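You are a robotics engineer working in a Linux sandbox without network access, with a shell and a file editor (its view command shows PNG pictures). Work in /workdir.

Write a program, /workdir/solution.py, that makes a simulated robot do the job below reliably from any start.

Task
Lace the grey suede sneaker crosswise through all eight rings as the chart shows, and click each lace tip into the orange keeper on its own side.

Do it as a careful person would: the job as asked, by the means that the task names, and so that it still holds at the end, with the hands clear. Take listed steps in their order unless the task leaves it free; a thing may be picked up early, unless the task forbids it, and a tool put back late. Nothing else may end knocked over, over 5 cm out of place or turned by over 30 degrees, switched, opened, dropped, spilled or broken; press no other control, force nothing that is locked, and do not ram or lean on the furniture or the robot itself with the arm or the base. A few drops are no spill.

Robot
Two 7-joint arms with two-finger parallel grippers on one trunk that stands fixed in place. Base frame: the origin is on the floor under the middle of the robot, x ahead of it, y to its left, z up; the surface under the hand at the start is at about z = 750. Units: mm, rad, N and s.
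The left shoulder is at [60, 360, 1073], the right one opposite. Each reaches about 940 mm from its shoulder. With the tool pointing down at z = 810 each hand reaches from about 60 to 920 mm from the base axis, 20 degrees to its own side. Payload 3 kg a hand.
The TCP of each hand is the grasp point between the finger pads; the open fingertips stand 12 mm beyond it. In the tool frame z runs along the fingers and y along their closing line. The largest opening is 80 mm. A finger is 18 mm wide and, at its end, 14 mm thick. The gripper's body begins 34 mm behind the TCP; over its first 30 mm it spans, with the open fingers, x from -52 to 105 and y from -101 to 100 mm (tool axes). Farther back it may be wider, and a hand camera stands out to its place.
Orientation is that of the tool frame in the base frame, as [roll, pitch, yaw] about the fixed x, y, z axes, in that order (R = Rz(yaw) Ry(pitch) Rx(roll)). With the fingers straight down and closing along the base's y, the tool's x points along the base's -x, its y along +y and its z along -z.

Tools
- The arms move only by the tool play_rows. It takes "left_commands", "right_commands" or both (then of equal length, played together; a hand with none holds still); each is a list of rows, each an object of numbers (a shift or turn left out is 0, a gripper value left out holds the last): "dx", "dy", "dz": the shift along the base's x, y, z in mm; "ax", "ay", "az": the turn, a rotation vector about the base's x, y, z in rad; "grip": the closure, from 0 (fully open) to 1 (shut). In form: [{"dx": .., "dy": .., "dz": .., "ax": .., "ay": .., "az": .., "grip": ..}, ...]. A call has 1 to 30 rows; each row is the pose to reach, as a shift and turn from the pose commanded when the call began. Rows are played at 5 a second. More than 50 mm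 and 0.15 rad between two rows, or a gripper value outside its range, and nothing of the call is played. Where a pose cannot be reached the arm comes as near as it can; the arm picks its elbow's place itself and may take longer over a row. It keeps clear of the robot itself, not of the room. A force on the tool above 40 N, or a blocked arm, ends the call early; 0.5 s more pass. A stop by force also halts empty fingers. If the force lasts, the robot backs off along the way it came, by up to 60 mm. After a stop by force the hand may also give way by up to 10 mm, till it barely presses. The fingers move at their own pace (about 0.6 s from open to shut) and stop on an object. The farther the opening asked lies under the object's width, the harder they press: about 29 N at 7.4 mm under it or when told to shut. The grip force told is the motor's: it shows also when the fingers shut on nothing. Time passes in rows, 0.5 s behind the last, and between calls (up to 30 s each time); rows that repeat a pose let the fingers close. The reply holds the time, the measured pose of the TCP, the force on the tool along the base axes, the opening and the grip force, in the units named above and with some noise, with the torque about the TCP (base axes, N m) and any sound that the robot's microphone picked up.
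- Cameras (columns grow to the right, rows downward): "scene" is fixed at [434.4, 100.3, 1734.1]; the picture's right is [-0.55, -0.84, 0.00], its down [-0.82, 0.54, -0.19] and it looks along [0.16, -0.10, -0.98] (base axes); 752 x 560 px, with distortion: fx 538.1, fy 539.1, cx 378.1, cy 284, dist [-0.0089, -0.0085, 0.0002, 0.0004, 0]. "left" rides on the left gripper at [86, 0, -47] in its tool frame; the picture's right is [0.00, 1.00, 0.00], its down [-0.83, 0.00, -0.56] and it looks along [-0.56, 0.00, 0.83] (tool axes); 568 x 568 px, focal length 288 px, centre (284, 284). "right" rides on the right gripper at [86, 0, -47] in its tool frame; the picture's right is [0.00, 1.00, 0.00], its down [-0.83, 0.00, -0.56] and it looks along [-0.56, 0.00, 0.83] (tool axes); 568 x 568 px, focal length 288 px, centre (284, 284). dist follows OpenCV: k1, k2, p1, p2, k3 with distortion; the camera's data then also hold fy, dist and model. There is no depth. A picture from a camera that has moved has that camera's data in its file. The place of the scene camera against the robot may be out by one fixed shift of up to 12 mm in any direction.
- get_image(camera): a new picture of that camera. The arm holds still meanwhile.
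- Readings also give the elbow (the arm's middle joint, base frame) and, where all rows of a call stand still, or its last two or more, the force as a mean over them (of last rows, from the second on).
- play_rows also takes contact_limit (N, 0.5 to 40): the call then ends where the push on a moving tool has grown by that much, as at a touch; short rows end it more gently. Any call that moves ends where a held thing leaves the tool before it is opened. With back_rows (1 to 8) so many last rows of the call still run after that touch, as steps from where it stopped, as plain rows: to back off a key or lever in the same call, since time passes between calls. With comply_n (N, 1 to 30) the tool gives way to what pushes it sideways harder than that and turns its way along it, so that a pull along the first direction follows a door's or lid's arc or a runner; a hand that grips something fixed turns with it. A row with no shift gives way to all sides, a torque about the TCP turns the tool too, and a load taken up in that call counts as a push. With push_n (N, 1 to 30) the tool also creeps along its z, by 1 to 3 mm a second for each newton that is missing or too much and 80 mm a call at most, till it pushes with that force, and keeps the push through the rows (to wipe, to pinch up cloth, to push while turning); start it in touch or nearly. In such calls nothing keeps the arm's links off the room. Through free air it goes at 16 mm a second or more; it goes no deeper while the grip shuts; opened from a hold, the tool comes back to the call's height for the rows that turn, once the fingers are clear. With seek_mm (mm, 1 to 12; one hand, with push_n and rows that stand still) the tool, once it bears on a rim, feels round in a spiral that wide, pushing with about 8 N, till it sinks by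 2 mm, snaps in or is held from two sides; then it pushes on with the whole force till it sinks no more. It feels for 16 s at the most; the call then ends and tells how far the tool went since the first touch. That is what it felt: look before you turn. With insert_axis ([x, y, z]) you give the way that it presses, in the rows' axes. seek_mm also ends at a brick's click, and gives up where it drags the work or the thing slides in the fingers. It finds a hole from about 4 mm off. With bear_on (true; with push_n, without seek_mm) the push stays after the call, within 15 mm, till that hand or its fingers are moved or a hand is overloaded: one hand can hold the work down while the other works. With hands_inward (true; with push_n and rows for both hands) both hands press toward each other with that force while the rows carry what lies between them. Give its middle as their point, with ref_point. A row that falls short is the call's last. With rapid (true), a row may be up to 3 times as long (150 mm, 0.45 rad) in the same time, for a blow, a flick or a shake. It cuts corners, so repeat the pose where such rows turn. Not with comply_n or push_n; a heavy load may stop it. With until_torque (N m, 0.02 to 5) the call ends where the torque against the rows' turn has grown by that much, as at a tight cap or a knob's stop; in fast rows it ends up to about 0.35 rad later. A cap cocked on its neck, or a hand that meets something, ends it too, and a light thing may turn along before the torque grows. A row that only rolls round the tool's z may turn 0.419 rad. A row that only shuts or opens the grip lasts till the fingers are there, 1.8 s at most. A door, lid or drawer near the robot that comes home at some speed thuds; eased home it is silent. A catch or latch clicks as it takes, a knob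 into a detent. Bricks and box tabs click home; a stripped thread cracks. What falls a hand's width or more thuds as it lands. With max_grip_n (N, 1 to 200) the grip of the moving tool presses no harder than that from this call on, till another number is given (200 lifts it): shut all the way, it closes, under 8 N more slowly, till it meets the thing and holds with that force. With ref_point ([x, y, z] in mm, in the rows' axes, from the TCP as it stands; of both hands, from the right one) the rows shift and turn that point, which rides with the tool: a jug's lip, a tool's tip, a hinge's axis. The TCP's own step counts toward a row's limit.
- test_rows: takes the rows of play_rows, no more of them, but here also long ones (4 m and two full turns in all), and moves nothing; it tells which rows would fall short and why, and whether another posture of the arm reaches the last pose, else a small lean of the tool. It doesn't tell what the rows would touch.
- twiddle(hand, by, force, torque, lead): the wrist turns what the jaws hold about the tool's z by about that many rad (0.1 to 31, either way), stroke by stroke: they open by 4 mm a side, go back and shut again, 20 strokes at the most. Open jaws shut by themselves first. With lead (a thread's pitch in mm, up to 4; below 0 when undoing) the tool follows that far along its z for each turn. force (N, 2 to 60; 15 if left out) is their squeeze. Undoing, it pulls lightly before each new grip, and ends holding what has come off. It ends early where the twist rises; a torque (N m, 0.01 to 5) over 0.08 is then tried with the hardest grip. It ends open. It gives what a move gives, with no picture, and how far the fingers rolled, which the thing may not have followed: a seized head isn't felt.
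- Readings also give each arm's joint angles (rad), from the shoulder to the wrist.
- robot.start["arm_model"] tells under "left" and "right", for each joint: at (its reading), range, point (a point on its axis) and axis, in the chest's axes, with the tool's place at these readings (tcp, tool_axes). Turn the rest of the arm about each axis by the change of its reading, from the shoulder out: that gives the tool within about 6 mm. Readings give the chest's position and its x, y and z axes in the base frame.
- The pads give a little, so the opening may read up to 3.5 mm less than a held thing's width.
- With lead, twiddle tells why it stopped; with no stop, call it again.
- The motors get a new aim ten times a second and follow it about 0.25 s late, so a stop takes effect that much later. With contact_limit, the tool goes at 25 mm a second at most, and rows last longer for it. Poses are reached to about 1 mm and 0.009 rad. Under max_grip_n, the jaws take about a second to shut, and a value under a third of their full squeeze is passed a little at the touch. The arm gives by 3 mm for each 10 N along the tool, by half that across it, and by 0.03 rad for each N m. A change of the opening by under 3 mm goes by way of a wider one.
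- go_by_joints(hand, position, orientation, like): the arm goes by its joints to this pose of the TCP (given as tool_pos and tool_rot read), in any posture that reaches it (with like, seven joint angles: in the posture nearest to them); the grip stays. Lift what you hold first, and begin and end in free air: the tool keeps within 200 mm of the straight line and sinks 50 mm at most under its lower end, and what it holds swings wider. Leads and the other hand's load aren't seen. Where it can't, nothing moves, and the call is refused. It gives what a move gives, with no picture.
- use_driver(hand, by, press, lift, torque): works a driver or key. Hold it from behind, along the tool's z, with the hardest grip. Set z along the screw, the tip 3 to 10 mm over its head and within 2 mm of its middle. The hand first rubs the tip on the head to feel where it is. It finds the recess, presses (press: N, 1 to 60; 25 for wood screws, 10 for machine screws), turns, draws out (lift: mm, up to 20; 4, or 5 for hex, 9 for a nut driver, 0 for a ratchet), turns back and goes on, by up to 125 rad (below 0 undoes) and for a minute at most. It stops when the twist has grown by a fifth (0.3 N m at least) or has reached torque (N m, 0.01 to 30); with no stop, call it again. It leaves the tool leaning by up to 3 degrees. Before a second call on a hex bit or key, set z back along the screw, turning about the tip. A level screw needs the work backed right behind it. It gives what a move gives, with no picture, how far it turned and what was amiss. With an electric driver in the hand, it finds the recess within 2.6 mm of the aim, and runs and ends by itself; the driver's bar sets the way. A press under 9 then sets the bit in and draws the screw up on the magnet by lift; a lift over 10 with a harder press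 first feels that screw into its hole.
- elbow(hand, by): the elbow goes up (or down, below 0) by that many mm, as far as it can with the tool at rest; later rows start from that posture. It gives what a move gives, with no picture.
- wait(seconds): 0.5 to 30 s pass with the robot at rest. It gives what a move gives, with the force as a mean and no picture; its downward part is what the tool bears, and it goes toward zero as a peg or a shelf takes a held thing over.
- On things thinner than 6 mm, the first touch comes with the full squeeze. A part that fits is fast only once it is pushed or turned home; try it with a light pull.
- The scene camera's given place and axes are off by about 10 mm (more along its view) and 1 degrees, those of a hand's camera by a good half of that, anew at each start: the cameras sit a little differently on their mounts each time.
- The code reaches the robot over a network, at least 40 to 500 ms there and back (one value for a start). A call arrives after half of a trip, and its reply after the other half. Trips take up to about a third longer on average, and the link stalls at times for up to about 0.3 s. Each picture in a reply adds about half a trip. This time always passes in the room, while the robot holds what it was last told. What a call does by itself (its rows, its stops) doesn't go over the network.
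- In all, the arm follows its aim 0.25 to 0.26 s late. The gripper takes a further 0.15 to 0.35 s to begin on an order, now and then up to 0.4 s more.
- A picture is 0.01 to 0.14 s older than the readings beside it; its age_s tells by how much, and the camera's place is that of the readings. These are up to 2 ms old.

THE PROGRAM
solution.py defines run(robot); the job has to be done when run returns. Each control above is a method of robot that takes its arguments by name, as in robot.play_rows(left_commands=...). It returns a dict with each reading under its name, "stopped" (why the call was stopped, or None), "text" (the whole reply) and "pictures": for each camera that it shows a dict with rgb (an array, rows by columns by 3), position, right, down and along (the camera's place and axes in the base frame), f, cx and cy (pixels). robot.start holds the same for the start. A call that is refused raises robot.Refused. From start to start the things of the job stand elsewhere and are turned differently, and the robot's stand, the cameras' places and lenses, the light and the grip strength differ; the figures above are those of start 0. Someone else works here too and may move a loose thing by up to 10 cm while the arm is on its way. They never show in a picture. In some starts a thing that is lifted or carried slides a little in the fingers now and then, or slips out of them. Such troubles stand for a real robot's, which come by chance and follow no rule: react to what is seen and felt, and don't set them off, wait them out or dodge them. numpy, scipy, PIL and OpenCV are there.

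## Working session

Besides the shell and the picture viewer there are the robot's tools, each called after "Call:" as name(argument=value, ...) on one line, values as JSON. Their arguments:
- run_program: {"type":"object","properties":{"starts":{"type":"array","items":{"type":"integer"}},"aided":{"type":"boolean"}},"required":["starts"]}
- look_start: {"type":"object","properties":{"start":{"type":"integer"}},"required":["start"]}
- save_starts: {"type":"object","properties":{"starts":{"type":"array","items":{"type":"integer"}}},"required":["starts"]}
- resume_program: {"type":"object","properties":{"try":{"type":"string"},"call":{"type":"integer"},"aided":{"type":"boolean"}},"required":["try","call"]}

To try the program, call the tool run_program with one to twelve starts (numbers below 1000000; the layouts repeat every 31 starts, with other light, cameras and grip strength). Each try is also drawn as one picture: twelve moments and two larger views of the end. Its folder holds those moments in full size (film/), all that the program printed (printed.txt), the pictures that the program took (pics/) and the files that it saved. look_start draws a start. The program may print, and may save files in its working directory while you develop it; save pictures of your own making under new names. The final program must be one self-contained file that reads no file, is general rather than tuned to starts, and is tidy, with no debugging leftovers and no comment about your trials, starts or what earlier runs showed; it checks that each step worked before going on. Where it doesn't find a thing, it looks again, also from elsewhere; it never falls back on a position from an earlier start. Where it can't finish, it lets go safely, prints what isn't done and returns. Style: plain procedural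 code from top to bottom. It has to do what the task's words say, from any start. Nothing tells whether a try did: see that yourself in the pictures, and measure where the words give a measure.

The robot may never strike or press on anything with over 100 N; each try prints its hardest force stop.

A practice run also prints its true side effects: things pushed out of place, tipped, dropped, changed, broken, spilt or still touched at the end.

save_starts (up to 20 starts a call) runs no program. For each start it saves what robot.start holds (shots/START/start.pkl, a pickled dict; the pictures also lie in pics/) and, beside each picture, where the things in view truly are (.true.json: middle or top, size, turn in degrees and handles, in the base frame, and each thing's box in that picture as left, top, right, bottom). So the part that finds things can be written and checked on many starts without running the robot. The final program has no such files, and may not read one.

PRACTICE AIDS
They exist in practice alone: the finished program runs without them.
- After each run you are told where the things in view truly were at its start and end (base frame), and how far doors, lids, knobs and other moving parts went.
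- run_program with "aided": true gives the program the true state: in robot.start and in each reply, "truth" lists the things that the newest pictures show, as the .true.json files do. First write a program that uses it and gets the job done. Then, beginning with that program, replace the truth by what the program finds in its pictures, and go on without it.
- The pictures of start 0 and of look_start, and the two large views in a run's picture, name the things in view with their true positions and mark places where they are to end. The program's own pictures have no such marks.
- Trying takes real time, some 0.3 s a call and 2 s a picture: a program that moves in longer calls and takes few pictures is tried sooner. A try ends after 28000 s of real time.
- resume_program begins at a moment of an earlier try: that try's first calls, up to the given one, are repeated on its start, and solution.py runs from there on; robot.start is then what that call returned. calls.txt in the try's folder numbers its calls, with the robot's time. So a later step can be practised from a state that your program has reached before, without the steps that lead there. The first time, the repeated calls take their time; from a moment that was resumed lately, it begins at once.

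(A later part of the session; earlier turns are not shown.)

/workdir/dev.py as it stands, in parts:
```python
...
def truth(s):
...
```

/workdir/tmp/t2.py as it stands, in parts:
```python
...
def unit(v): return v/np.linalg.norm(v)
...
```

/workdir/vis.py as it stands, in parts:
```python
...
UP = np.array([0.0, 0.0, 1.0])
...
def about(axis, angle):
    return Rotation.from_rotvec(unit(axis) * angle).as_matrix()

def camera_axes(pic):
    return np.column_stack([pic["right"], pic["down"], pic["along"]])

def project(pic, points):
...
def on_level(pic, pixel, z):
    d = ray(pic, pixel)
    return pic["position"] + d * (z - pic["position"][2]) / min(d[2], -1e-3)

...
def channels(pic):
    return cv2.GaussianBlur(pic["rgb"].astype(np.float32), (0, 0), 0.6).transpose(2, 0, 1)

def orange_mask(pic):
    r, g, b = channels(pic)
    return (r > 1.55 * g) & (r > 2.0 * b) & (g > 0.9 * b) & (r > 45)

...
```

```bash
cd /workdir && cat e5.py && cat dev.py && cat mont.py && cat kin.py && cat tmp/tri.py
```

```text
def run(robot):
    init(robot); shoe_truth(robot.start['truth'])
    cost={h:max(np.linalg.norm((W(*q)-[60,360*sg,0])[:2]) for q in((-80,136,0),(0,130,0),(0,-130,0))) for h,sg in(('left',1),('right',-1))}
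    h=S.h=min(cost,key=lambda k:cost[k]-(15 if k=='left' else 0)); sg=1 if h=='left' else -1
    o='right' if h=='left' else 'left'
    move(o,[330,-sg*520,1150])
    K=W(44,0,125); back=unit((np.array([60,360*sg,0])-K)*[1,1,0])
    views=[(0,0,0,130,0,230),(0,0,0,20,80,150),(0,0,0,20,-80,150),(0,25,0,110,0,120),(-65,0,0,70,0,130),(-65,0,20,70,-30,140),(65,0,0,70,0,130),(65,0,-20,70,30,140),(0,-20,0,60,0,150),(-130*sg,0,0,70,0,140)]
    for i,(yaw,pitch,roll,b,sd,ht) in enumerate(views):
        x=rot(Z,yaw)@back; R0=frame(x,-Z)
        R=R0@rot([0,1,0],-pitch)@rot([1,0,0],roll)
        cam=K+x*b+R0[:,1]*sd+Z*ht
        move(h,cam-R@[86,0,-47],R,hold=1); log('v%d'%i); P(S.r[h+'_joint angles'])
        snap(h,'v%d'%i)
    R=frame(D(0,-1,0),D(.3,0,-1)); p=W(0,0,190)
    move(h,p,frame(back,-Z)); move(h,p,R); log('test')
    def step(d,n=1):
        S.r=robot.play_rows(**{h+'_commands':[dict(dx=float(d[0]),dy=float(d[1]),dz=float(d[2]))]*n})
        pm,Rm=pose(h); P('step',d,n,'->',pm-p,np.degrees(Rot.from_matrix(Rm@R.T).as_rotvec()),np.round(np.array(S.r[h+'_joint angles'])*1000).astype(int))
    for d in [(0,0,0)]*3+[(.3,0,0)]*6+[(-.3,0,0)]*6+[(0,0,-.3)]*6+[(0,0,.3)]*6+[(0,5,0),(0,-5,0)]*3: step(d)
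    for d in [(0,5,0),(0,-5,0)]*3: step(d,4)
import pickle,json,numpy as np
def truth(s):
    t=sum((json.load(open(f'shots/{s}/pics/000_{c}.true.json'))['things'] for c in('scene','left','right')),[])
    sh=[x for x in t if 'sneaker' in x['name']]
    if sh: c=np.array(sh[0]['centre'][:2]); a=np.radians(sh[0]['yaw']+90)
    else:
        tp=[x for x in t if 'tip' in x['name']][:2]; a=np.radians(tp[0]['yaw']+90)
        c=np.mean([x['centre'][:2] for x in tp],0)+97*np.array([np.cos(a),np.sin(a)])
    B=np.array([[np.cos(a),-np.sin(a),0],[np.sin(a),np.cos(a),0],[0,0,1]])
    return np.array([*c,750.]),B,a
import sys,pickle,cv2,numpy as np
# usage: mont.py out cols scale crop(x0,y0,x1,y1|-) files...
out,cols,sc,crop=sys.argv[1],int(sys.argv[2]),float(sys.argv[3]),sys.argv[4]
ims=[]
for f in sys.argv[5:]:
    im=pickle.load(open(f,'rb'))['rgb'][:,:,::-1] if f.endswith('pkl') else cv2.imread(f)
    if crop!='-':
        a=[int(x) for x in crop.split(',')]; im=im[a[1]:a[3],a[0]:a[2]]
    im=cv2.resize(np.ascontiguousarray(im),None,fx=sc,fy=sc,interpolation=cv2.INTER_CUBIC if sc>1 else cv2.INTER_AREA)
    cv2.putText(im,f.split('/')[-1].split('.')[0],(4,16),0,0.55,(0,255,255),1,cv2.LINE_AA); ims.append(im)
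H=max(i.shape[0] for i in ims); Wd=max(i.shape[1] for i in ims)
ims=[np.pad(i,((0,H-i.shape[0]),(0,Wd-i.shape[1]),(0,0))) for i in ims]
while len(ims)%cols: ims.append(ims[0]*0)
cv2.imwrite(out,np.vstack([np.hstack(ims[i:i+cols]) for i in range(0,len(ims),cols)]))
import numpy as np
from scipy.spatial.transform import Rotation
def rodr(a,t):
    K=np.array([[0,-a[2],a[1]],[a[2],0,-a[0]],[-a[1],a[0],0]]); return np.eye(3)+np.sin(t)*K+(1-np.cos(t))*K@K
def fk(m,q):
    R=np.eye(3); t=np.zeros(3); ax=[]; pts=[]
    for a,p,d in zip(np.array(m['axis']),np.array(m['point']),q-np.array(m['at'])):
        a=a/np.linalg.norm(a); ax.append(R@a); pts.append(R@p+t)
        Ri=rodr(a,d); t=t+R@(p-Ri@p); R=R@Ri
    P=R@m['tcp']+t; Rt=R@np.array(m['tool_axes']).T
    ax=np.array(ax); J=np.vstack([np.cross(ax,P-np.array(pts)).T,ax.T*300])
    return P+[0,0,1073],Rt,J,np.array(pts)+[0,0,1073]
def ik(m,p,R,q):
    lo,hi=np.array(m['range']).T; q=np.clip(np.array(q,float),lo+.03,hi-.03)
    for i in range(80):
        P,Rt,J,_=fk(m,q); e=np.r_[p-P,300*Rotation.from_matrix(R@Rt.T).as_rotvec()]
        n=np.linalg.norm(e)
        if n<0.5: break
        e*=min(1,80/n); act=np.ones(7)
        for _ in range(2):
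            Ja=J*act; dq=Ja.T@np.linalg.solve(Ja@Ja.T+100*np.eye(6),e)
            bad=((q+dq<lo+.03)|(q+dq>hi-.03))
            if not bad.any(): break
            act[bad]=0
        q=np.clip(q+dq,lo+.03,hi-.03)
    return q,n
import pickle,numpy as np
from scipy.optimize import least_squares
from scipy.spatial.transform import Rotation as Rot
np.set_printoptions(precision=2,suppress=True,linewidth=150)
# names: R = v<0 (near), L = v>0 ; 1 = toe
obs={}
def add(v,x0,y0,s,d):
    for k,(x,y) in d.items(): obs[(v,k)]=np.array([x0+(x+.5)/s-.5,y0+(y+.5)/s-.5])
add('a6',40,170,4,dict(R4=(421,531),R3=(684,476),R2=(936,406),R1=(1170,332),L4=(588,692),L3=(772,652),L2=(949,596),L1=(1118,538),HR=(204,758),HL=(322,810),AR=(1368,228),AL=(1254,482)))
add('a7',160,170,4,dict(R4=(444,411),R3=(681,364),R2=(905,301),R1=(1113,232),L4=(461,602),L3=(632,564),L2=(794,514),L1=(950,459),HR=(221,632),HL=(264,701),AR=(1278,138),AL=(1062,410)))
add('a5',30,220,4,dict(R4=(835,178),R3=(1010,158),R2=(1175,131),R1=(1324,102),L4=(864,449),L3=(1013,425),L2=(1151,394),L1=(1280,360),HR=(652,342),HL=(682,471)))
add('a2',170,0,5,dict(R1=(168,394),R2=(186,742),R3=(208,1052),R4=(231,1318),L1=(815,394),L2=(803,744),L3=(789,1053),L4=(773,1320),HR=(374,1629),HL=(628,1629),AR=(165,60),AL=(812,60)))
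add('a4',170,70,5,dict(R1=(680,623),R2=(528,797),R3=(382,963),R4=(245,1112),L1=(958,913),L2=(820,1063),L3=(686,1203),L4=(557,1329),HR=(192,1379),HL=(348,1474)))
add('a8',170,200,6,dict(R4=(420,587),R3=(655,534),R2=(890,461),R1=(1123,379),L4=(482,660),L3=(664,615),L2=(848,558),L1=(1027,494)))
P={v:pickle.load(open(f'runs/004_start0/{v}.pkl','rb')) for v,_ in obs}
names=sorted({k for _,k in obs})
a=np.radians(-63); B=np.array([[np.cos(a),-np.sin(a),0],[np.sin(a),np.cos(a),0],[0,0,1]]); o=np.array([639,-31,750.])
def res(x,free_f=True):
    r=[]
    for (v,k),uv in obs.items():
        p=P[v]; C=np.column_stack([p['right'],p['down'],p['along']])
        X=o+B@x[8+3*names.index(k):][:3]
        q=Rot.from_rotvec(x[3:6]).as_matrix().T@(C.T@(X-p['position'])-x[:3])
        n=q[:2]/q[2]; n=n*(1+x[7]*n@n)
        r+=list(n*p['f']*(1+x[6])+[p['cx']-.5,p['cy']-.5]-uv)
    return np.array(r+[x[6]*W,x[7]*W])
for W in (1e4,1):
    x=np.r_[np.zeros(8),np.tile([0,0,80.],len(names))]
    s=least_squares(res,x)
    print('rms',np.std(s.fun),s.x[:3],np.degrees(s.x[3:6]),s.x[6:8]*100)
    for i,k in enumerate(names): print(k,s.x[8+3*i:][:3])
for v,p in P.items():
    r=p['reading']; R=Rot.from_euler('xyz',r['left_tool_rot']).as_matrix()
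    print(v,R.T@(p['position']-r['left_tool_pos']),(R.T@p['along']).round(4).tolist(),p['age_s'])
print(P['a6']['reading'].keys())
```

View /workdir/tmp/a.png

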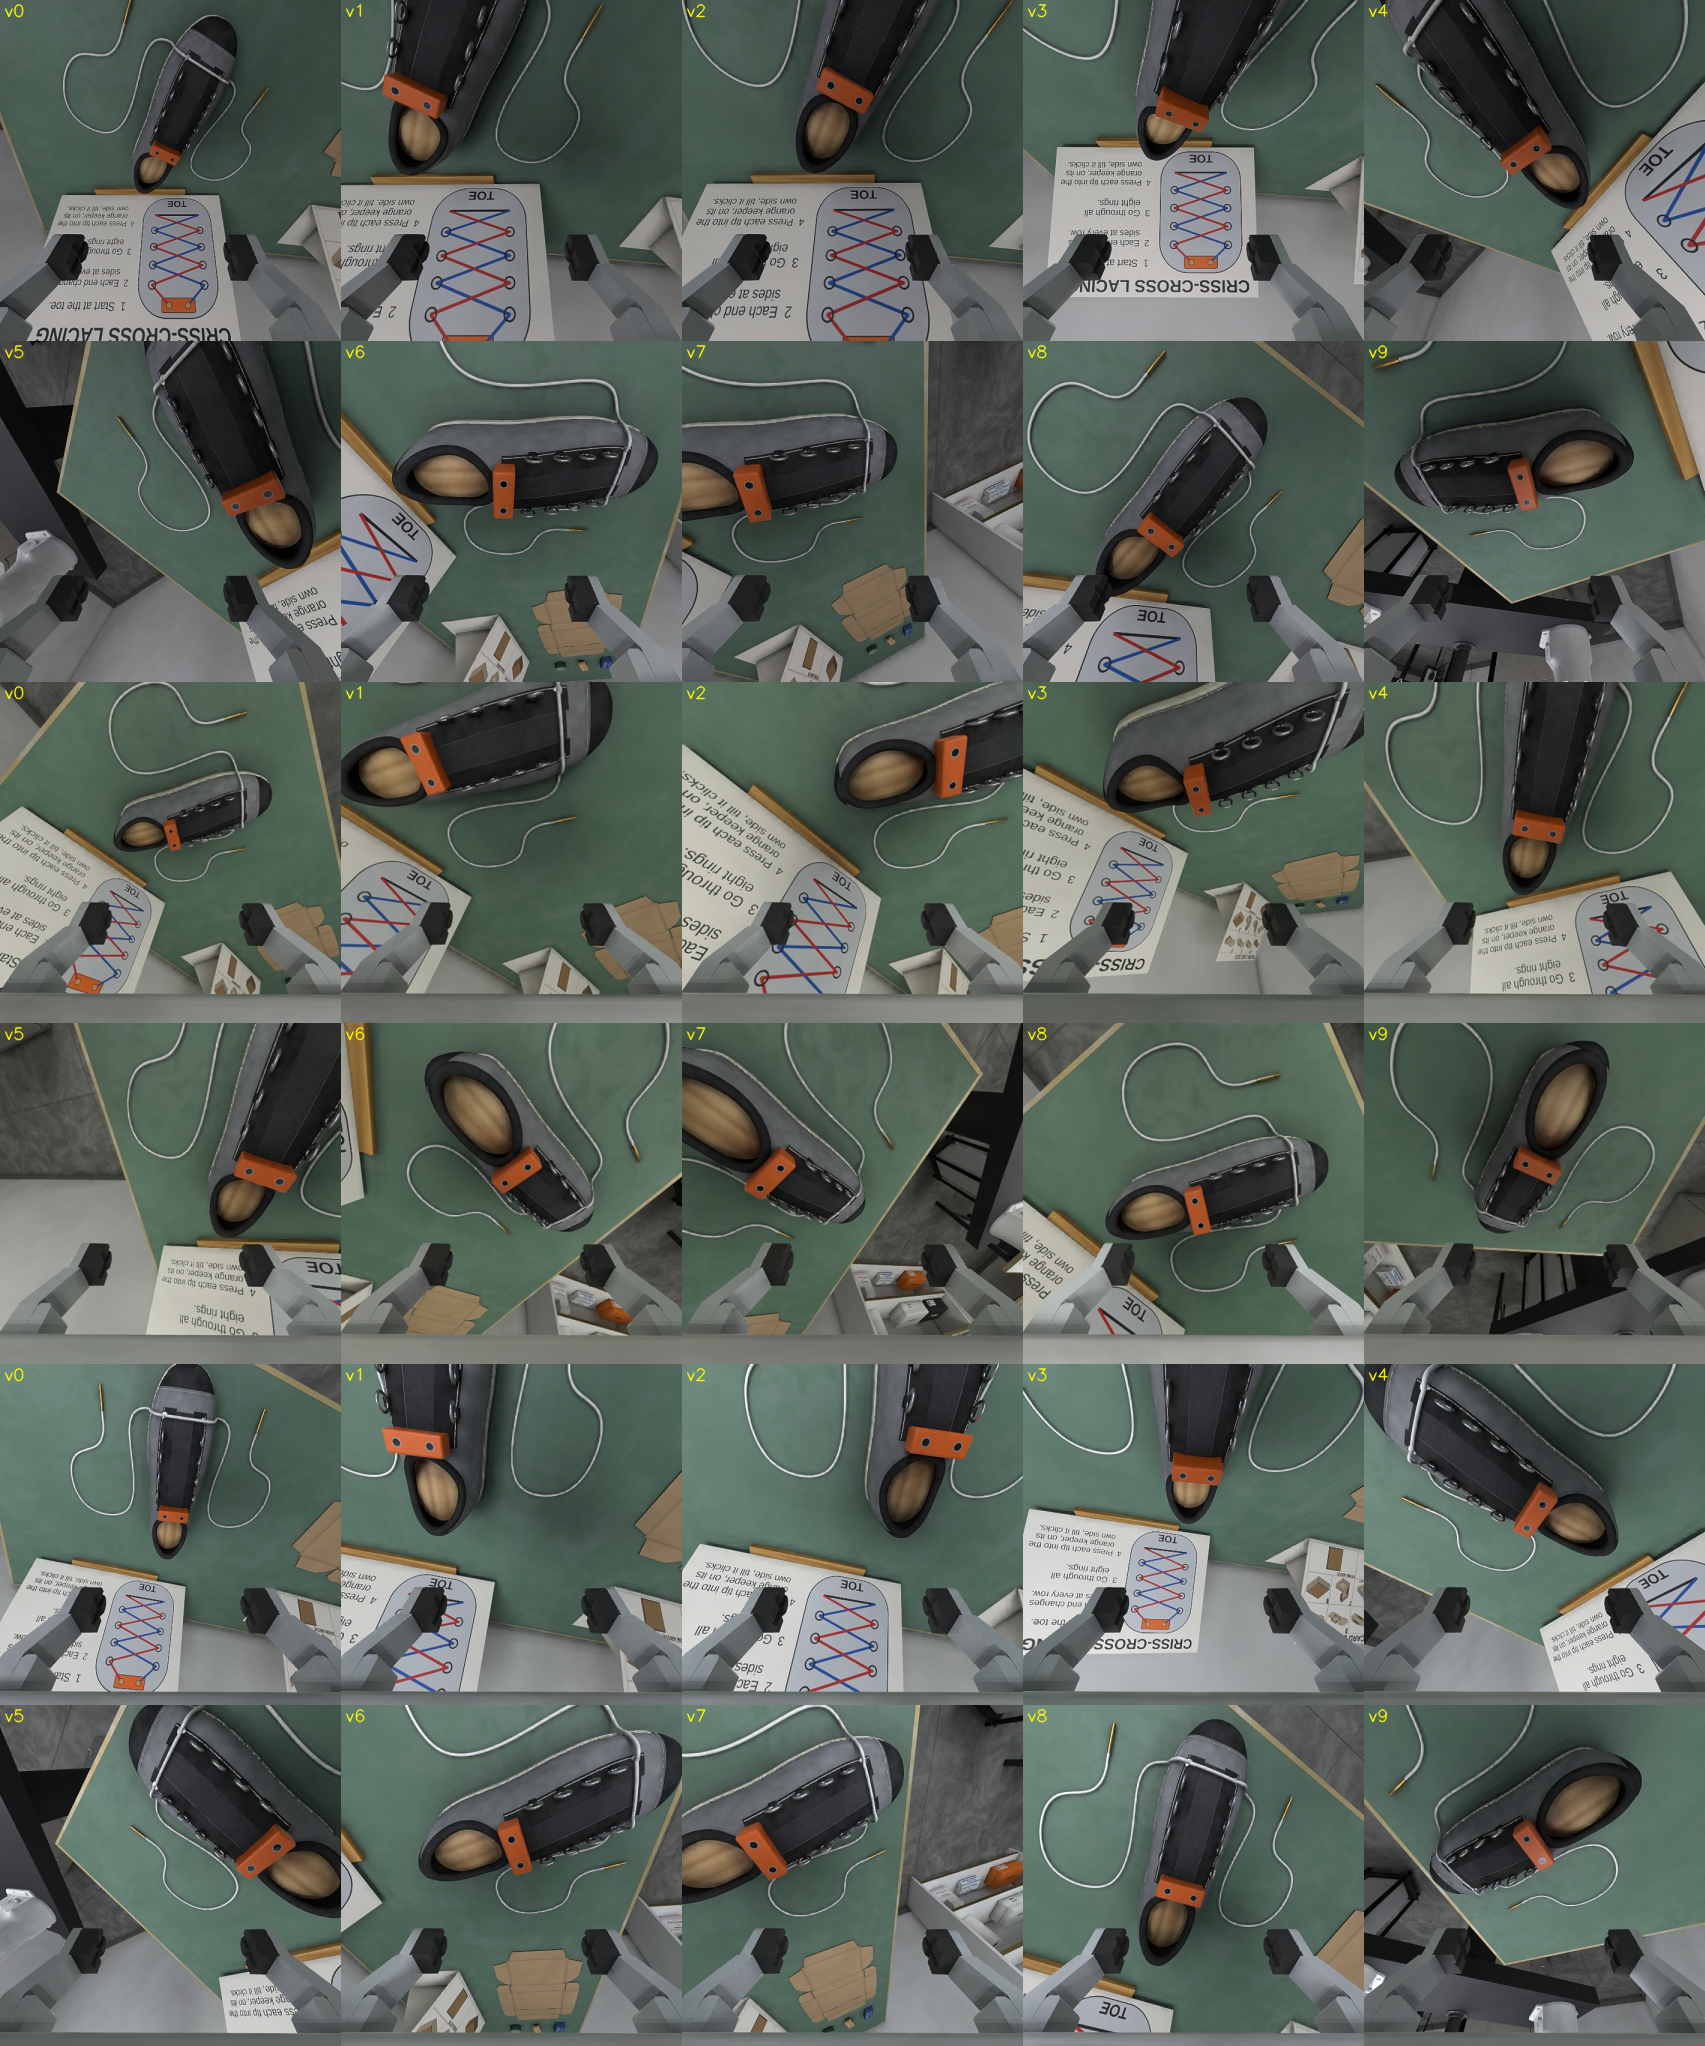

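```bash
cd /workdir && cat > tmp/cal.py <<'EOF'
import sys; sys.path.insert(0,'.')
from vis import *
import pickle, dev
np.set_printoptions(precision=2,suppress=True,linewidth=170)
def keeper_holes(pic, keeper):
    r,g,b=channels(pic)
    count,labels,stats,centres=cv2.connectedComponentsWithStats(orange_mask(pic).astype(np.uint8))
    scale=pic['f']/np.linalg.norm(keeper-pic['position'])
    expected=project(pic,keeper)
    cands=[i for i in range(1,count) if 400<stats[i,4]/scale**2<5000 and np.linalg.norm(centres[i]-expected)<70*scale]
    if not cands: return None
    i=min(cands,key=lambda i:np.linalg.norm(centres[i]-expected))
    body=(labels==i)
    from scipy.ndimage import binary_fill_holes
    gaps=(binary_fill_holes(body)&~body).astype(np.uint8)
    n,gl,gs,gc=cv2.connectedComponentsWithStats(gaps)
    holes=[j for j in range(1,n) if 15<gs[j,4]/scale**2<110]
    if len(holes)!=2: return None
    out=[]
    redness=r-(g+b)/2
    for j in holes:
        core=(gl==j).astype(np.uint8)
        near=cv2.dilate(core,np.ones((5,5),np.uint8))>0
        rim=(cv2.dilate(core,np.ones((7,7),np.uint8))>0)&~near
        level=np.median(redness[rim])
        w=np.clip((0.8*level-redness)/(0.6*level),0,1)*near
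        ys,xs=np.nonzero(near)
        out.append([np.average(xs,weights=w[near]),np.average(ys,weights=w[near])])
    return np.array(out)
def mounted(pic,x):
    C=camera_axes(pic); A=C@Rotation.from_rotvec(x[3:6]).as_matrix()
    return dict(pic,position=pic['position']+C@x[:3],right=A[:,0],down=A[:,1],along=A[:,2],f=pic['f']*(1+x[6]))
if __name__=='__main__':
  use=[int(c) for c in sys.argv[1]]; fs=float(sys.argv[2])
  for s in (0,7,9,13,16,21,25,30,12,22,17,28):
    o,B,a=dev.truth(s); K=o+B@[44,0,125]
    obs=[]
    for i in use:
        p=pickle.load(open(f'runs/008_start{s}/v{i}.pkl','rb')); h=keeper_holes(p,K)
        if h is None: print('miss',s,i); continue
        vs=[(B.T@(on_level(p,q,875)-o))[1] for q in h]
        obs.append((p,h[np.argsort(vs)]))
    def res(x):
        ax=about(UP,x[10]); H=x[7:10]+np.array([[0,-x[11],0],[0,x[11],0]])@ax.T
        return np.r_[np.concatenate([(project(mounted(p,x),H)-h).ravel() for p,h in obs])/0.15,x[:3]/5,x[3:6]/0.01,x[6]/fs]
    r=least_squares(res,np.r_[np.zeros(7),K,a,13],x_scale='jac')
    x=r.x; cov=np.linalg.inv(r.jac.T@r.jac)
    print(s,'rms %.2f'%(np.std(r.fun[:-7])*.15),'t',x[:3],'r',np.degrees(x[3:6]),'f %.2f%%'%(x[6]*100),'K',B.T@(x[7:10]-o),'ang %.2f'%np.degrees(x[10]-a),'v %.2f'%x[11],'sd',np.sqrt(np.diag(cov))[[0,1,2,7,8,9]])
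EOF
python tmp/cal.py 0123456789 0.02; echo; python tmp/cal.py 0123456789 0.00001; python - <<'EOF'
import json,glob
t=json.load(open('/workdir/shots/0/pics/000_scene.true.json'))
print(t)
EOF
```

```text
0 rms 0.16 t [ 8.18 -2.76 -0.84] r [-0.01  0.14 -0.11] f -0.74% K [ 43.51   0.04 125.13] ang 0.13 v 12.99 sd [0.12 0.16 0.78 0.03 0.03 0.13]
7 rms 0.16 t [5.9  0.   1.96] r [-0.03 -0.06  0.14] f 0.44% K [ 42.78   0.37 125.31] ang 0.31 v 12.98 sd [0.1  0.15 0.67 0.03 0.02 0.12]
9 rms 0.13 t [ 0.56  1.03 -3.6 ] r [-0.85  0.19  0.42] f -0.31% K [ 42.53  -1.66 123.78] ang -0.33 v 13.08 sd [0.14 0.18 0.95 0.04 0.04 0.22]
miss 13 1
13 rms 0.12 t [1.31 0.77 9.87] r [ 0.28 -0.36 -0.42] f 0.08% K [ 41.71  -0.22 124.83] ang -0.05 v 13.00 sd [0.12 0.15 0.69 0.03 0.02 0.13]
16 rms 0.27 t [-2.32  3.27 -3.42] r [ 0.2   0.14 -0.4 ] f 0.65% K [ 41.66  -1.71 124.74] ang -0.01 v 13.01 sd [0.12 0.18 0.86 0.03 0.02 0.14]
21 rms 0.11 t [ 2.47 -0.16 10.22] r [ 0.05  0.08 -0.27] f 1.18% K [ 43.08  -1.36 124.85] ang 0.46 v 12.99 sd [0.12 0.27 1.09 0.05 0.03 0.38]
25 rms 0.18 t [-3.77  4.07 -9.56] r [ 0.6   0.11 -0.39] f 0.49% K [ 43.41  -0.36 125.28] ang 0.05 v 13.00 sd [0.12 0.17 0.82 0.03 0.03 0.13]
30 rms 0.15 t [-0.06 -3.28 -8.46] r [-0.32  0.05  0.04] f 0.79% K [ 41.07   0.75 125.16] ang -0.06 v 12.99 sd [0.12 0.17 0.84 0.03 0.03 0.13]
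12 rms 0.18 t [-2.91 -1.43  6.11] r [-0.65 -0.22 -0.16] f -0.23% K [ 42.9    0.78 124.83] ang -0.22 v 13.00 sd [0.1  0.14 0.58 0.02 0.02 0.12]
22 rms 0.16 t [ 1.84 -1.7  -7.77] r [-0.37  0.01 -0.19] f -0.17% K [ 42.52   1.63 124.88] ang -0.17 v 13.00 sd [0.12 0.18 0.94 0.03 0.03 0.14]
17 rms 0.18 t [ 4.52 -1.82  1.01] r [-0.18 -0.06  0.23] f -0.53% K [ 41.76  -0.83 125.24] ang -0.19 v 12.98 sd [0.11 0.16 0.69 0.03 0.02 0.13]
28 rms 0.22 t [-4.88  4.07  4.68] r [ 0.45 -0.83 -0.13] f -1.16% K [ 42.62  -0.89 125.15] ang -0.43 v 13.00 sd [0.1  0.14 0.57 0.02 0.02 0.12]

0 rms 0.17 t [ 8.21 -2.67 -1.91] r [ 0.02  0.13 -0.11] f -0.00% K [ 43.52   0.04 125.19] ang 0.13 v 12.99 sd [0.12 0.14 0.07 0.03 0.02 0.12]
7 rms 0.16 t [ 5.91 -0.06  2.56] r [-0.04 -0.06  0.14] f 0.00% K [ 42.78   0.37 125.25] ang 0.32 v 12.98 sd [0.1  0.13 0.07 0.02 0.02 0.1 ]
9 rms 0.13 t [ 0.58  1.07 -4.09] r [-0.82  0.18  0.42] f -0.00% K [ 42.54  -1.65 123.74] ang -0.32 v 13.08 sd [0.14 0.17 0.13 0.03 0.03 0.21]
miss 13 1
13 rms 0.12 t [1.31 0.76 9.98] r [ 0.27 -0.36 -0.42] f 0.00% K [ 41.71  -0.21 124.82] ang -0.05 v 13.00 sd [0.12 0.13 0.07 0.03 0.02 0.11]
16 rms 0.28 t [-2.33  3.14 -2.49] r [ 0.17  0.14 -0.4 ] f 0.00% K [ 41.66  -1.71 124.64] ang -0.01 v 13.01 sd [0.12 0.14 0.07 0.03 0.02 0.11]
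21 rms 0.12 t [ 2.37 -0.27 11.95] r [-0.03  0.12 -0.27] f 0.00% K [ 43.06  -1.38 125.05] ang 0.46 v 12.98 sd [0.1  0.26 0.22 0.05 0.03 0.36]
25 rms 0.18 t [-3.77  4.   -8.84] r [ 0.58  0.11 -0.39] f 0.00% K [ 43.41  -0.35 125.23] ang 0.05 v 13.00 sd [0.12 0.15 0.08 0.03 0.03 0.11]
30 rms 0.16 t [-0.06 -3.39 -7.31] r [-0.35  0.05  0.04] f 0.00% K [ 41.07   0.75 125.08] ang -0.05 v 12.99 sd [0.12 0.15 0.07 0.03 0.03 0.11]
12 rms 0.18 t [-2.92 -1.4   5.8 ] r [-0.64 -0.21 -0.16] f -0.00% K [ 42.9    0.78 124.86] ang -0.22 v 13.00 sd [0.1  0.13 0.07 0.02 0.02 0.1 ]
22 rms 0.16 t [ 1.84 -1.67 -8.02] r [-0.36  0.01 -0.19] f -0.00% K [ 42.52   1.63 124.9 ] ang -0.17 v 13.00 sd [0.12 0.15 0.08 0.03 0.03 0.11]
17 rms 0.18 t [ 4.51 -1.73  0.27] r [-0.16 -0.06  0.24] f -0.00% K [ 41.76  -0.83 125.32] ang -0.19 v 12.98 sd [0.11 0.13 0.07 0.03 0.02 0.11]
28 rms 0.23 t [-4.85  4.25  3.09] r [ 0.49 -0.83 -0.13] f -0.00% K [ 42.61  -0.9  125.33] ang -0.45 v 13.00 sd [0.1  0.13 0.07 0.02 0.02 0.1 ]
{'time_s': 0.0, 'things': [{'name': 'white shoelace', 'centre': [752.0, 16.0, 757.0], 'corners': [[722.0, 100.0, 753.0], [625.0, 57.0, 816.0], [789.0, -80.0, 752.0], [853.0, -14.0, 752.0]], 'top_z': 818.0, 'box': [280, 165, 353, 283]}, {'name': 'brass lace tip', 'centre': [714.0, 116.0, 753.0], 'size': [5.0, 5.0, 36.0], 'yaw': -153.0, 'tilt': 90, 'foot_top_z': [750.0, 755.0], 'box': [275, 257, 287, 274]}, {'name': 'white shoelace', 'centre': [534.0, -96.0, 757.0], 'corners': [[482.0, -23.0, 753.0], [499.0, -196.0, 752.0], [591.0, -183.0, 752.0], [575.0, 31.0, 816.0]], 'top_z': 818.0, 'box': [358, 235, 484, 329]}, {'name': 'brass lace tip', 'centre': [474.0, -7.0, 753.0], 'size': [5.0, 5.0, 36.0], 'yaw': -153.0, 'tilt': 90, 'foot_top_z': [750.0, 755.0], 'box': [401, 328, 413, 347]}, {'name': 'grey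 suede sneaker', 'centre': [639.0, -31.0, 812.0], 'size': [110.0, 304.0, 125.0], 'yaw': -153.0, 'tilt': 0, 'foot_top_z': [750.0, 875.0], 'box': [316, 170, 422, 330]}, {'name': 'lacing chart', 'centre': [812.0, -266.0, 892.0], 'size': [420.0, 150.0, 285.0], 'yaw': -125.0, 'tilt': 0, 'foot_top_z': [750.0, 1035.0], 'box': [301, -5, 580, 161]}]}
```

```bash
cd /workdir && cat > tmp/cal2.py <<'EOF'
import sys; sys.path.insert(0,'.'); sys.path.insert(0,'tmp')
from cal import *
def calib(s,use=range(10),run='008'):
    o,B,a=dev.truth(s); K=o+B@[44,0,125]
    obs=[]
    for i in use:
        p=pickle.load(open(f'runs/{run}_start{s}/v{i}.pkl','rb')); h=keeper_holes(p,K)
        if h is None: continue
        vs=[(B.T@(on_level(p,q,875)-o))[1] for q in h]
        obs.append((p,h[np.argsort(vs)]))
    def res(x):
        ax=about(UP,x[10]); H=x[7:10]+np.array([[0,-13,0],[0,13,0]])@ax.T
        return np.r_[np.concatenate([(project(mounted(p,x),H)-h).ravel() for p,h in obs])/0.15,x[:3]/5,x[3:6]/0.01,x[6]/1e-5]
    x=least_squares(res,np.r_[np.zeros(7),K,a],x_scale='jac').x
    return x,[mounted(p,x) for p,h in obs]
if __name__=='__main__':
    SS=(0,7,9,13,16,21,25,30,12,22,17,28)
    full={s:calib(s) for s in SS}
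    pickle.dump(full,open('tmp/full.pkl','wb'))
    for use in ([0,3,4,7,9],[0,3,5,7],[0,4,6,3],[0,4,6],[0,3,5,7,9],[0,3,4,5,6,7]):
        d=np.array([calib(s,use)[0]-full[s][0] for s in SS])
        d[:,[3,4,5,10]]*=57.3
        print(use,np.abs(d).max(0)[[0,1,2,3,4,5,7,8,9,10]])
    RU=np.array([-103.2,-77.1,-51.1,-25.1]); RZ=np.array([-44.3,-34.5,-25.9,-19.6])
    tiles=[]
    for s in SS:
        x,pics=full[s]; ax=about(UP,x[10])
        p=max(pics,key=lambda p:abs((ax.T@unit(p['position']-x[7:10]-ax@[-60,0,-30]))[1])*(1 if 60<project(p,x[7:10]+ax@[-103,0,-44])[0]<508 and 60<project(p,x[7:10]+ax@[-103,0,-44])[1] else 0))
        c=project(p,x[7:10]+ax@[-60,0,-30]).astype(int); 
        M=np.array([[3,0,-3*c[0]+270],[0,3,-3*c[1]+270]],float)
        im=cv2.warpAffine(np.ascontiguousarray(p['rgb'][:,:,::-1]),M,(540,540),flags=cv2.INTER_CUBIC)
        im=(255*(im/255)**0.7).astype(np.uint8)
        for u,z in zip(RU,RZ):
            for v in(-28,28):
                t=np.linspace(0,2*np.pi,12,endpoint=False)
                for q in project(p,x[7:10]+np.c_[u+7.25*np.cos(t),0*t+v,z+7.25*np.sin(t)]@ax.T):
                    cv2.circle(im,tuple(np.round(M@[*q,1]).astype(int)),1,(0,0,255),-1)
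        tiles.append(im)
    cv2.imwrite('tmp/a.png',np.vstack([np.hstack(tiles[i:i+3]) for i in range(0,12,3)]))
EOF
python tmp/cal2.py
```

```text
[0, 3, 4, 7, 9] [0.54 0.46 0.37 0.12 0.18 0.19 0.07 0.09 0.4  0.21]
[0, 3, 5, 7] [1.11 0.42 0.32 0.12 0.21 0.37 0.28 0.48 0.47 0.32]
[0, 4, 6, 3] [0.35 0.61 0.34 0.12 0.15 0.55 0.16 0.22 0.37 0.53]
[0, 4, 6] [0.38 5.49 8.16 0.11 0.13 0.37 0.15 0.23 9.67 0.4 ]
[0, 3, 5, 7, 9] [0.62 0.4  0.19 0.1  0.2  0.16 0.12 0.09 0.59 0.16]
[0, 3, 4, 5, 6, 7] [0.42 0.24 0.18 0.09 0.13 0.17 0.14 0.14 0.36 0.22]
```

View /workdir/tmp/a.png

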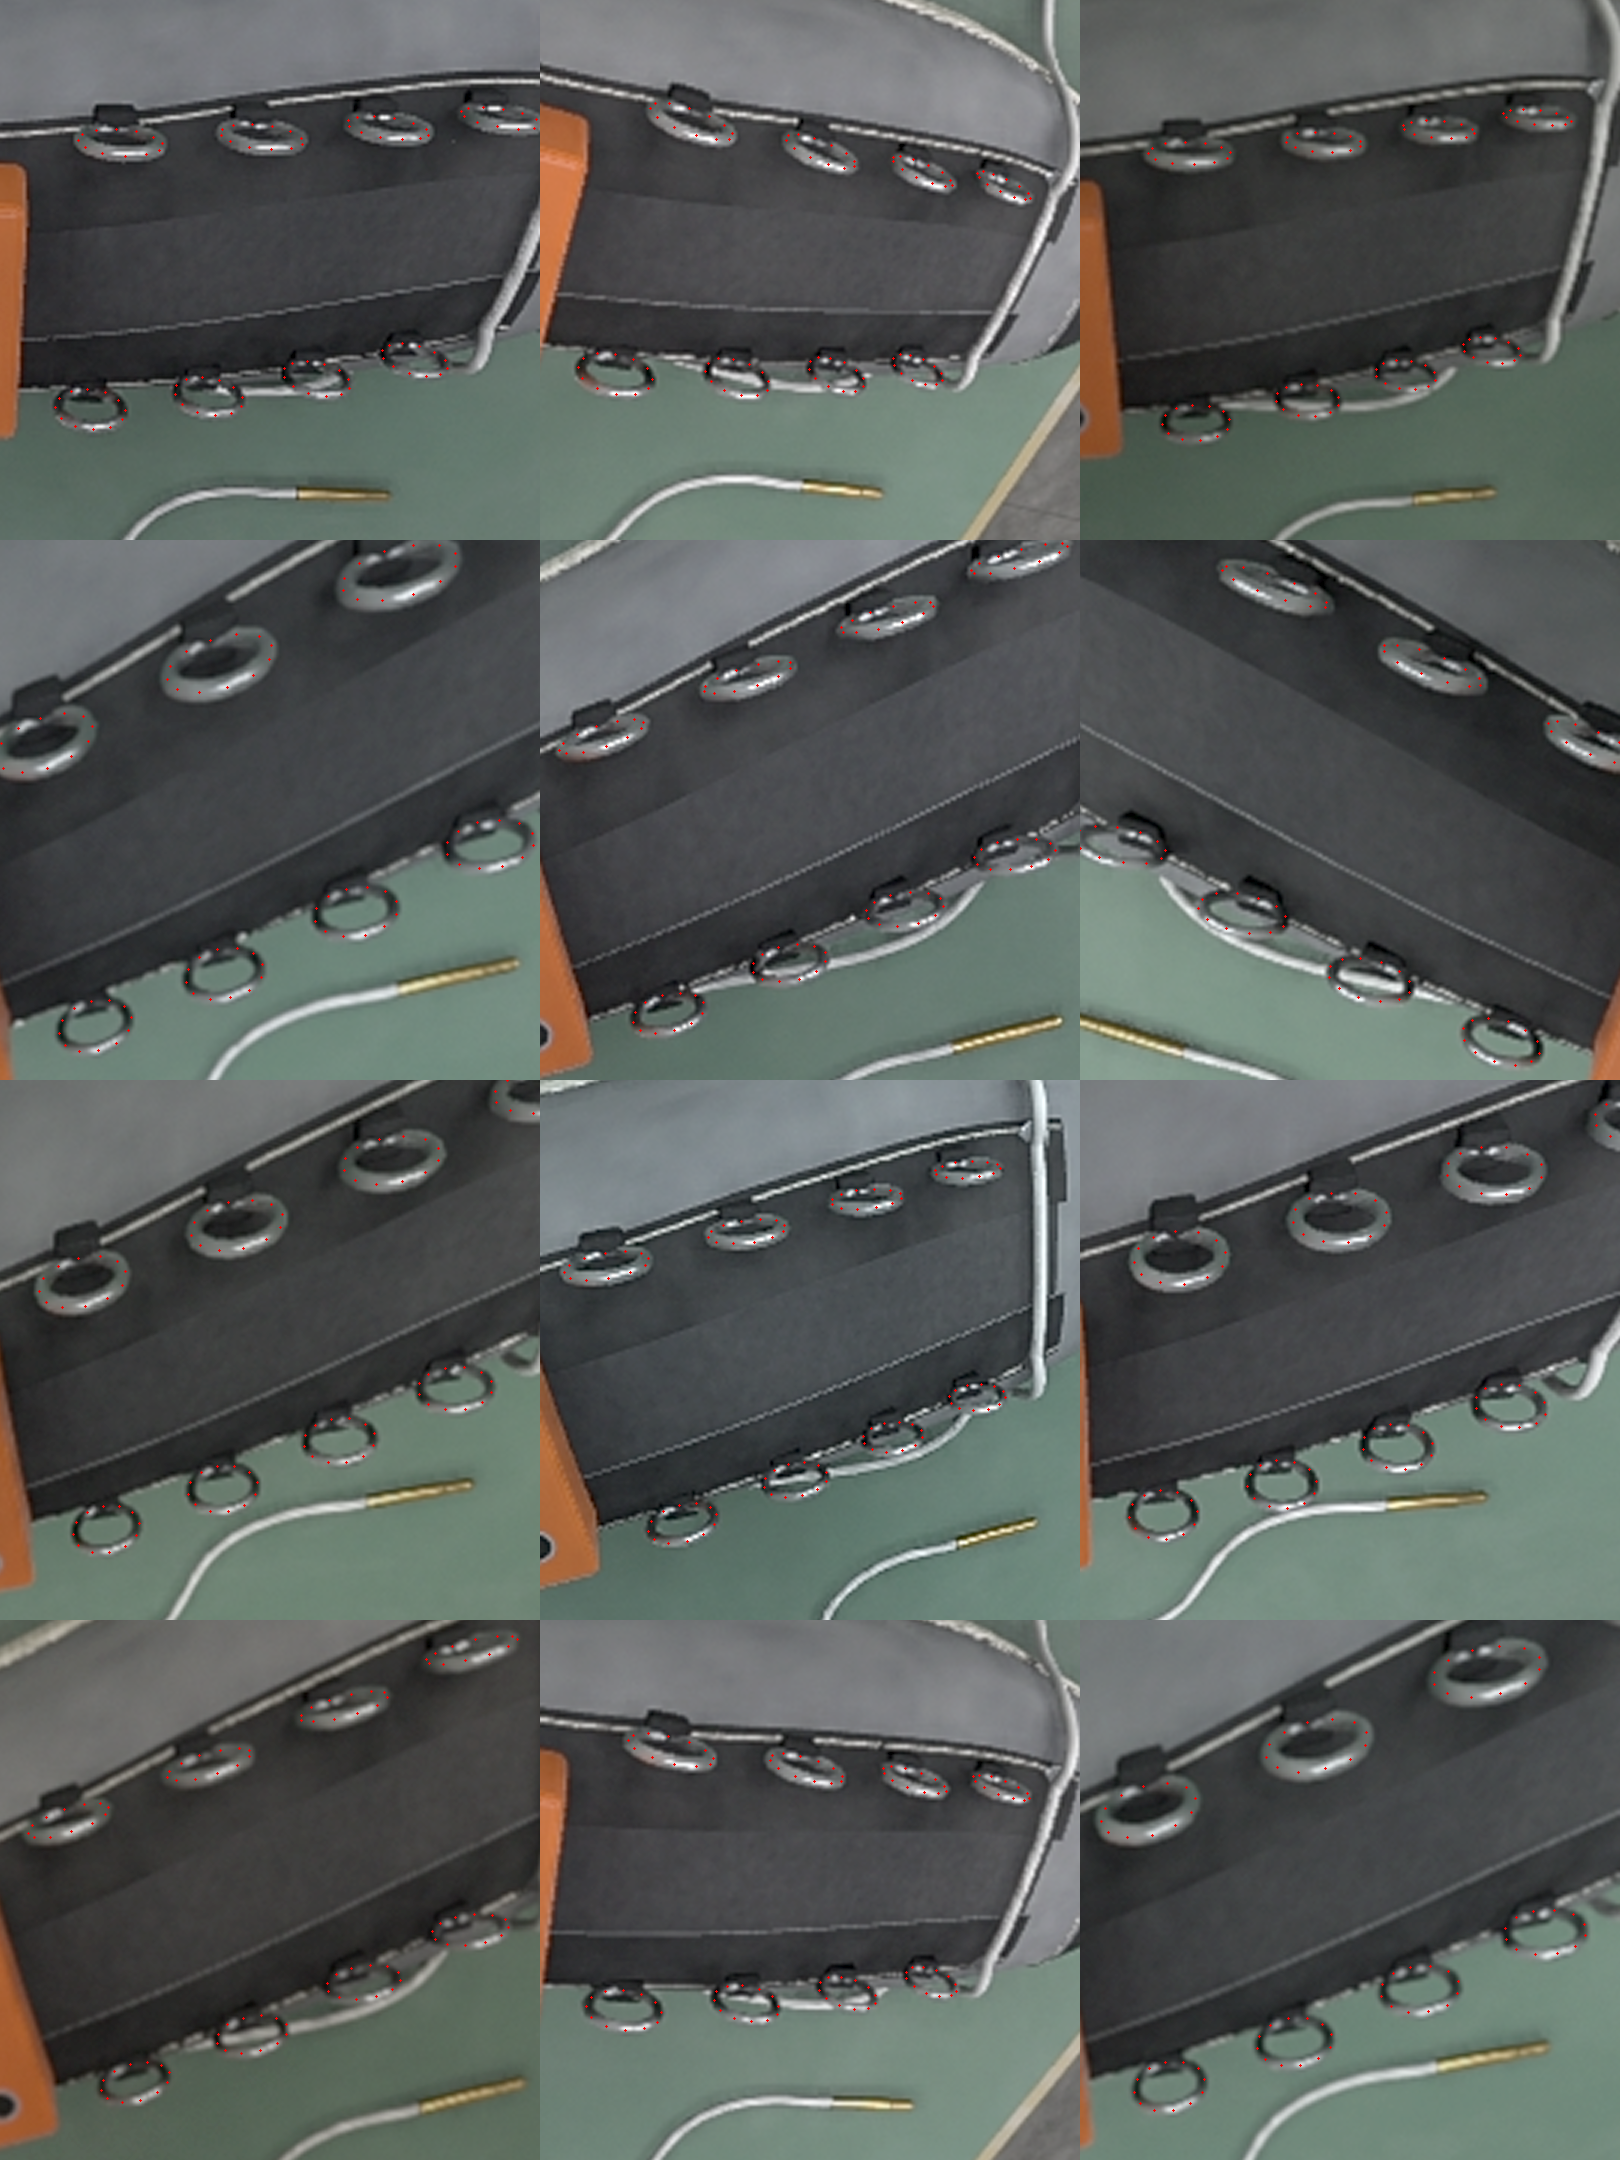

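```bash
cd /workdir && python - <<'EOF'
import pickle,numpy as np
np.set_printoptions(precision=2,suppress=True,linewidth=170)
s=pickle.load(open('shots/0/start.pkl','rb'))
for h in('left','right'):
    m=s['arm_model'][h]
    for k in m: print(h,k,np.array(m[k]).tolist())
EOF
ls runs/008_start0/film | head -20; python mont.py tmp/a.png 2 1 - runs/008_start0/film/$(ls runs/008_start0/film | sed -n 3p) runs/008_start0/film/$(ls runs/008_start0/film | sed -n 8p)
```

```text
left at [0.13387, -0.12357, 0.1138, 2.09265, 0.01518, 1.17199, 0.24051]
left range [[-2.86234, 2.86234], [-1.72788, 1.72788], [-2.86234, 2.86234], [0.10472, 3.03687], [-2.86234, 2.86234], [-0.57596, 3.12414], [-3.64774, 2.07694]]
left point [[60.0, 360.0, 0.0], [60.0, 360.0, 0.0], [21.4, 365.2, 313.6], [100.8, 345.1, 323.7], [475.2, 251.8, 250.5], [475.2, 251.8, 250.5], [560.7, 230.8, 143.5]]
left axis [[0.0, 0.0, -1.0], [0.1334, 0.9911, 0.0], [0.1222, -0.0164, -0.9924], [0.2442, 0.9696, 0.014], [-0.8949, 0.2198, 0.3884], [0.2385, 0.9711, 0.0], [0.0001, 0.0, 1.0]]
left slides [False, False, False, False, False, False, False]
left tcp [560.6, 230.8, 43.5]
left tool_axes [[-1.0, 0.0002, 0.0001], [0.0002, 1.0, 0.0], [-0.0001, 0.0, -1.0]]
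right at [0.15778, -0.22253, 0.12217, 2.39948, 0.03264, 0.96342, 0.25848]
right range [[-2.86234, 2.86234], [-1.72788, 1.72788], [-2.86234, 2.86234], [0.10472, 3.03687], [-2.86234, 2.86234], [-0.57596, 3.12414], [-3.64774, 2.07694]]
right point [[60.0, -360.0, 0.0], [60.0, -360.0, 0.0], [-8.9, -371.0, 308.2], [68.4, -348.5, 326.3], [418.1, -253.3, 174.8], [418.1, -253.3, 174.8], [503.1, -230.9, 67.8]]
right axis [[0.0, 0.0, 1.0], [-0.1571, 0.9876, 0.0], [-0.218, -0.0347, 0.9753], [-0.2733, 0.9616, -0.0269], [0.7939, 0.2097, -0.5707], [-0.2554, 0.9668, 0.0], [0.0, -0.0001, -1.0]]
right slides [False, False, False, False, False, False, False]
right tcp [503.1, -230.9, -32.2]
right tool_axes [[-1.0, 0.0001, 0.0], [0.0001, 1.0, -0.0001], [0.0, -0.0001, -1.0]]
00_0s.png
01_5s.png
02_11s.png
03_20s.png
04_28s.png
05_35s.png
06_46s.png
07_52s.png
08_57s.png
09_62s.png
10_68s.png
11_69s.png
```

View /workdir/tmp/a.png

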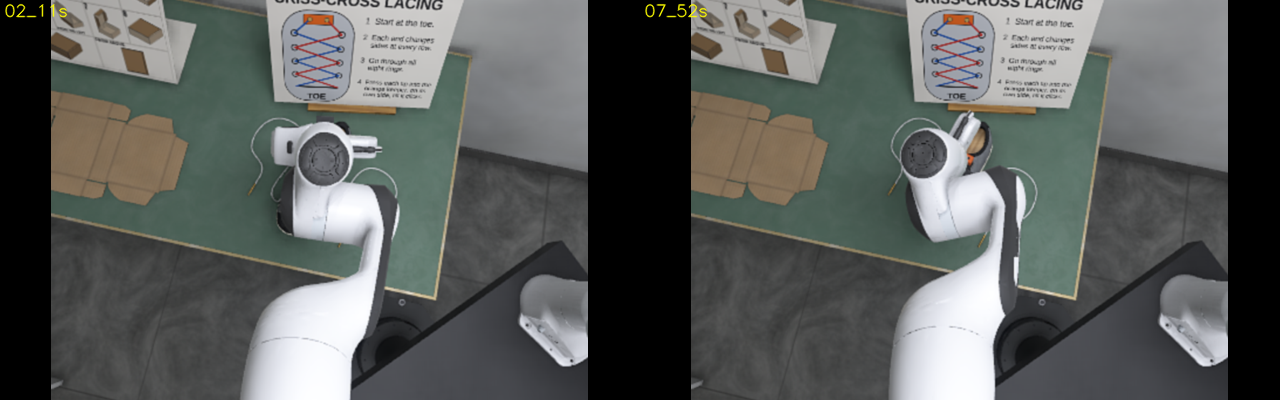

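```bash
cd /workdir && cat > tmp/kik.py <<'EOF'
import sys; sys.path.insert(0,'.')
import pickle,numpy as np,dev,kin
from scipy.spatial.transform import Rotation as Rot, Slerp
Z=np.array([0,0,1.])
def unit(v): v=np.asarray(v,float); return v/np.linalg.norm(v)
def frame(x,z):
    z=unit(z); x=unit(np.asarray(x,float)-z*np.dot(x,z)); return np.column_stack([x,np.cross(z,x),z])
def follow(m,q,p0,R0,p1,R1,n=8):
    sl=Slerp([0,1],Rot.from_matrix([R0,R1])); worst=0
    for t in np.linspace(0,1,n+1)[1:]:
        q,e=kin.ik(m,p0+(p1-p0)*t,sl(t).as_matrix(),q); worst=max(worst,e)
        if e>5: break
    return q,worst
pitch=np.radians(float(sys.argv[1])); kind=sys.argv[2]
print('az rel. to +u:',list(range(-60,181,30)))
for s in (0,1,2,7,9,12,13,14,16,17,21,22,25,28,30):
    st=pickle.load(open(f'shots/{s}/start.pkl','rb')); o,B,a=dev.truth(s); K=o+B@[42.5,0,145]
    line=f'{s:2d} K {K[0]:.0f},{K[1]:4.0f} a {np.degrees(a):.0f} '
    for h in('left','right'):
        m=st['arm_model'][h]; line+=' | '+h[0]
        for az in range(-60,181,30):
            d=B@[np.cos(np.radians(az)),np.sin(np.radians(az)),0]
            z=d*np.cos(pitch)-Z*np.sin(pitch)
            R=frame(Z if kind=='B' else -Z,z); Rd=frame(d if kind=='B' else -d,-Z)
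            best=None
            for j7 in (-2.5,-0.8,1.0):
                q=np.array(m['at']); q[6]=j7
                q,e=kin.ik(m,K+[0,0,60],Rd,q)
                if e>2: continue
                q,e=follow(m,q,K+[0,0,60],Rd,K,R)
                if e<2:
                    pts=kin.fk(m,q)[3]; best=max(best or -999,pts[5][2]-750)
            line+=' %4s'%('-' if best is None else '%.0f'%best)
    print(line)
EOF
(python tmp/kik.py 0 B > tmp/k0.txt & python tmp/kik.py 25 B > tmp/k25.txt; wait); cat tmp/k0.txt tmp/k25.txt
```

```text
az rel. to +u: [-60, -30, 0, 30, 60, 90, 120, 150, 180]
 0 K 658, -69 a -63  | l  190  217   66    -  232  213  189    -    - | r    -    -  208  222  233    -  214  221  202
 1 K 657,-119 a -58  | l  192  216    -    -  227  203    -    -    - | r    -  201  215  227  232    -  222  215  200
 2 K 583,-163 a -32  | l  216    -  233  226  206    -    -    -    - | r  218  222  228  233    -  225  225  214  209
 7 K 661,-227 a -39  | l    -    -    -    -    -    -    -    -    - | r  208  217  227  233    -  222  219  207    -
 9 K 745,  -6 a -37  | l  198    -    -    -  217  190    -    -    - | r    -    -  207  232    -   61  213  181    -
12 K 636,-186 a -67  | l    -  211   60    -  229  201    -    -    - | r    -  211  218  227  233    -  224  223  208
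13 K 647,-249 a -62  | l    -    -    -    -    -    -    -    -    - | r    -  214  221  230  233    -  225  217  206
14 K 640,-116 a -54  | l  200  217    -  230  224  202    -    -    - | r    -  206  217  228    -    -  224  217  204
16 K 718,  45 a -32  | l  210  210    -  233  220  201    -    -    - | r    -    -  207  232    -   59  213  170    -
17 K 588,-185 a -27  | l  210    -  232  219  199    -    -    -    - | r  219  224  230  233    -  225  222  213  210
21 K 777,   5 a -20  | l  208   59    -  228  199    -    -    -    - | r    -    -    -    -    -    -    -    -    -
22 K 634, -58 a -43  | l  213  214    -  233  222  205    -    -    - | r    -  207  218  230    -    -  223  213  198
25 K 707,-252 a -67  | l    -    -    -    -    -    -    -    -    - | r    -  200  214  229    -    -  223  212  198
28 K 672,-139 a -56  | l  187  206    -    -  222  195    -    -    - | r    -  202  215  228    -    -  223  212  197
30 K 717,  40 a -47  | l  198  219    -    -  230  210    -    -    - | r    -    -  196  220    -    -  204  199    -
az rel. to +u: [-60, -30, 0, 30, 60, 90, 120, 150, 180]
 0 K 658, -69 a -63  | l  269  283  161    -  302  281  277    -    - | r    -  286  287  291  310    -  282  290  281
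 1 K 657,-119 a -58  | l  268  281  161  306  287  275    -    -    - | r    -  290  290  296  311    -  292  285  282
 2 K 583,-163 a -32  | l  283    -    -  290  279    -    -    -    - | r  301  298  300  310    -  298  299  292  297
 7 K 661,-227 a -39  | l    -    -    -    -    -    -    -    -    - | r  294  292  298  312    -  294  289  287  292
 9 K 745,  -6 a -37  | l  266    -    -  255  278  270    -    -    - | r    -    -  275  293    -  161  279  266    -
12 K 636,-186 a -67  | l  257  276  161    -  285  270    -    -    - | r  302  297  294  298  312    -  296  296  287
13 K 647,-249 a -62  | l    -    -    -    -    -    -    -    -    - | r  300  295  295  301    -    -  297  289  289
14 K 640,-116 a -54  | l  272  283    -  311  286  277    -    -    - | r  285  291  291  298    -    -  295  288  287
16 K 718,  45 a -32  | l  278  276    -  309  285  279    -    -    - | r    -    -  274  294    -  162  279  266    -
17 K 588,-185 a -27  | l  276    -  307  283  277    -    -    -    - | r  299  298  302  311    -  298  295  294  299
21 K 777,   5 a -20  | l  274  162    -  283  268    -    -    -    - | r    -    -    -    -    -    -    -    -    -
22 K 634, -58 a -43  | l  283  281    -  311  288  283    -    -    - | r    -  291  291  301    -    -  293  287  286
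25 K 707,-252 a -67  | l    -    -    -    -    -    -    -    -    - | r    -  287  288  297    -    -  293  283  282
28 K 672,-139 a -56  | l  262  272  161  173  280  268    -    -    - | r    -  289  289  297    -    -  294  283  282
30 K 717,  40 a -47  | l  273  286  162    -  295  280  275    -    - | r    -    -  273  281  239    -  269  269    -
```

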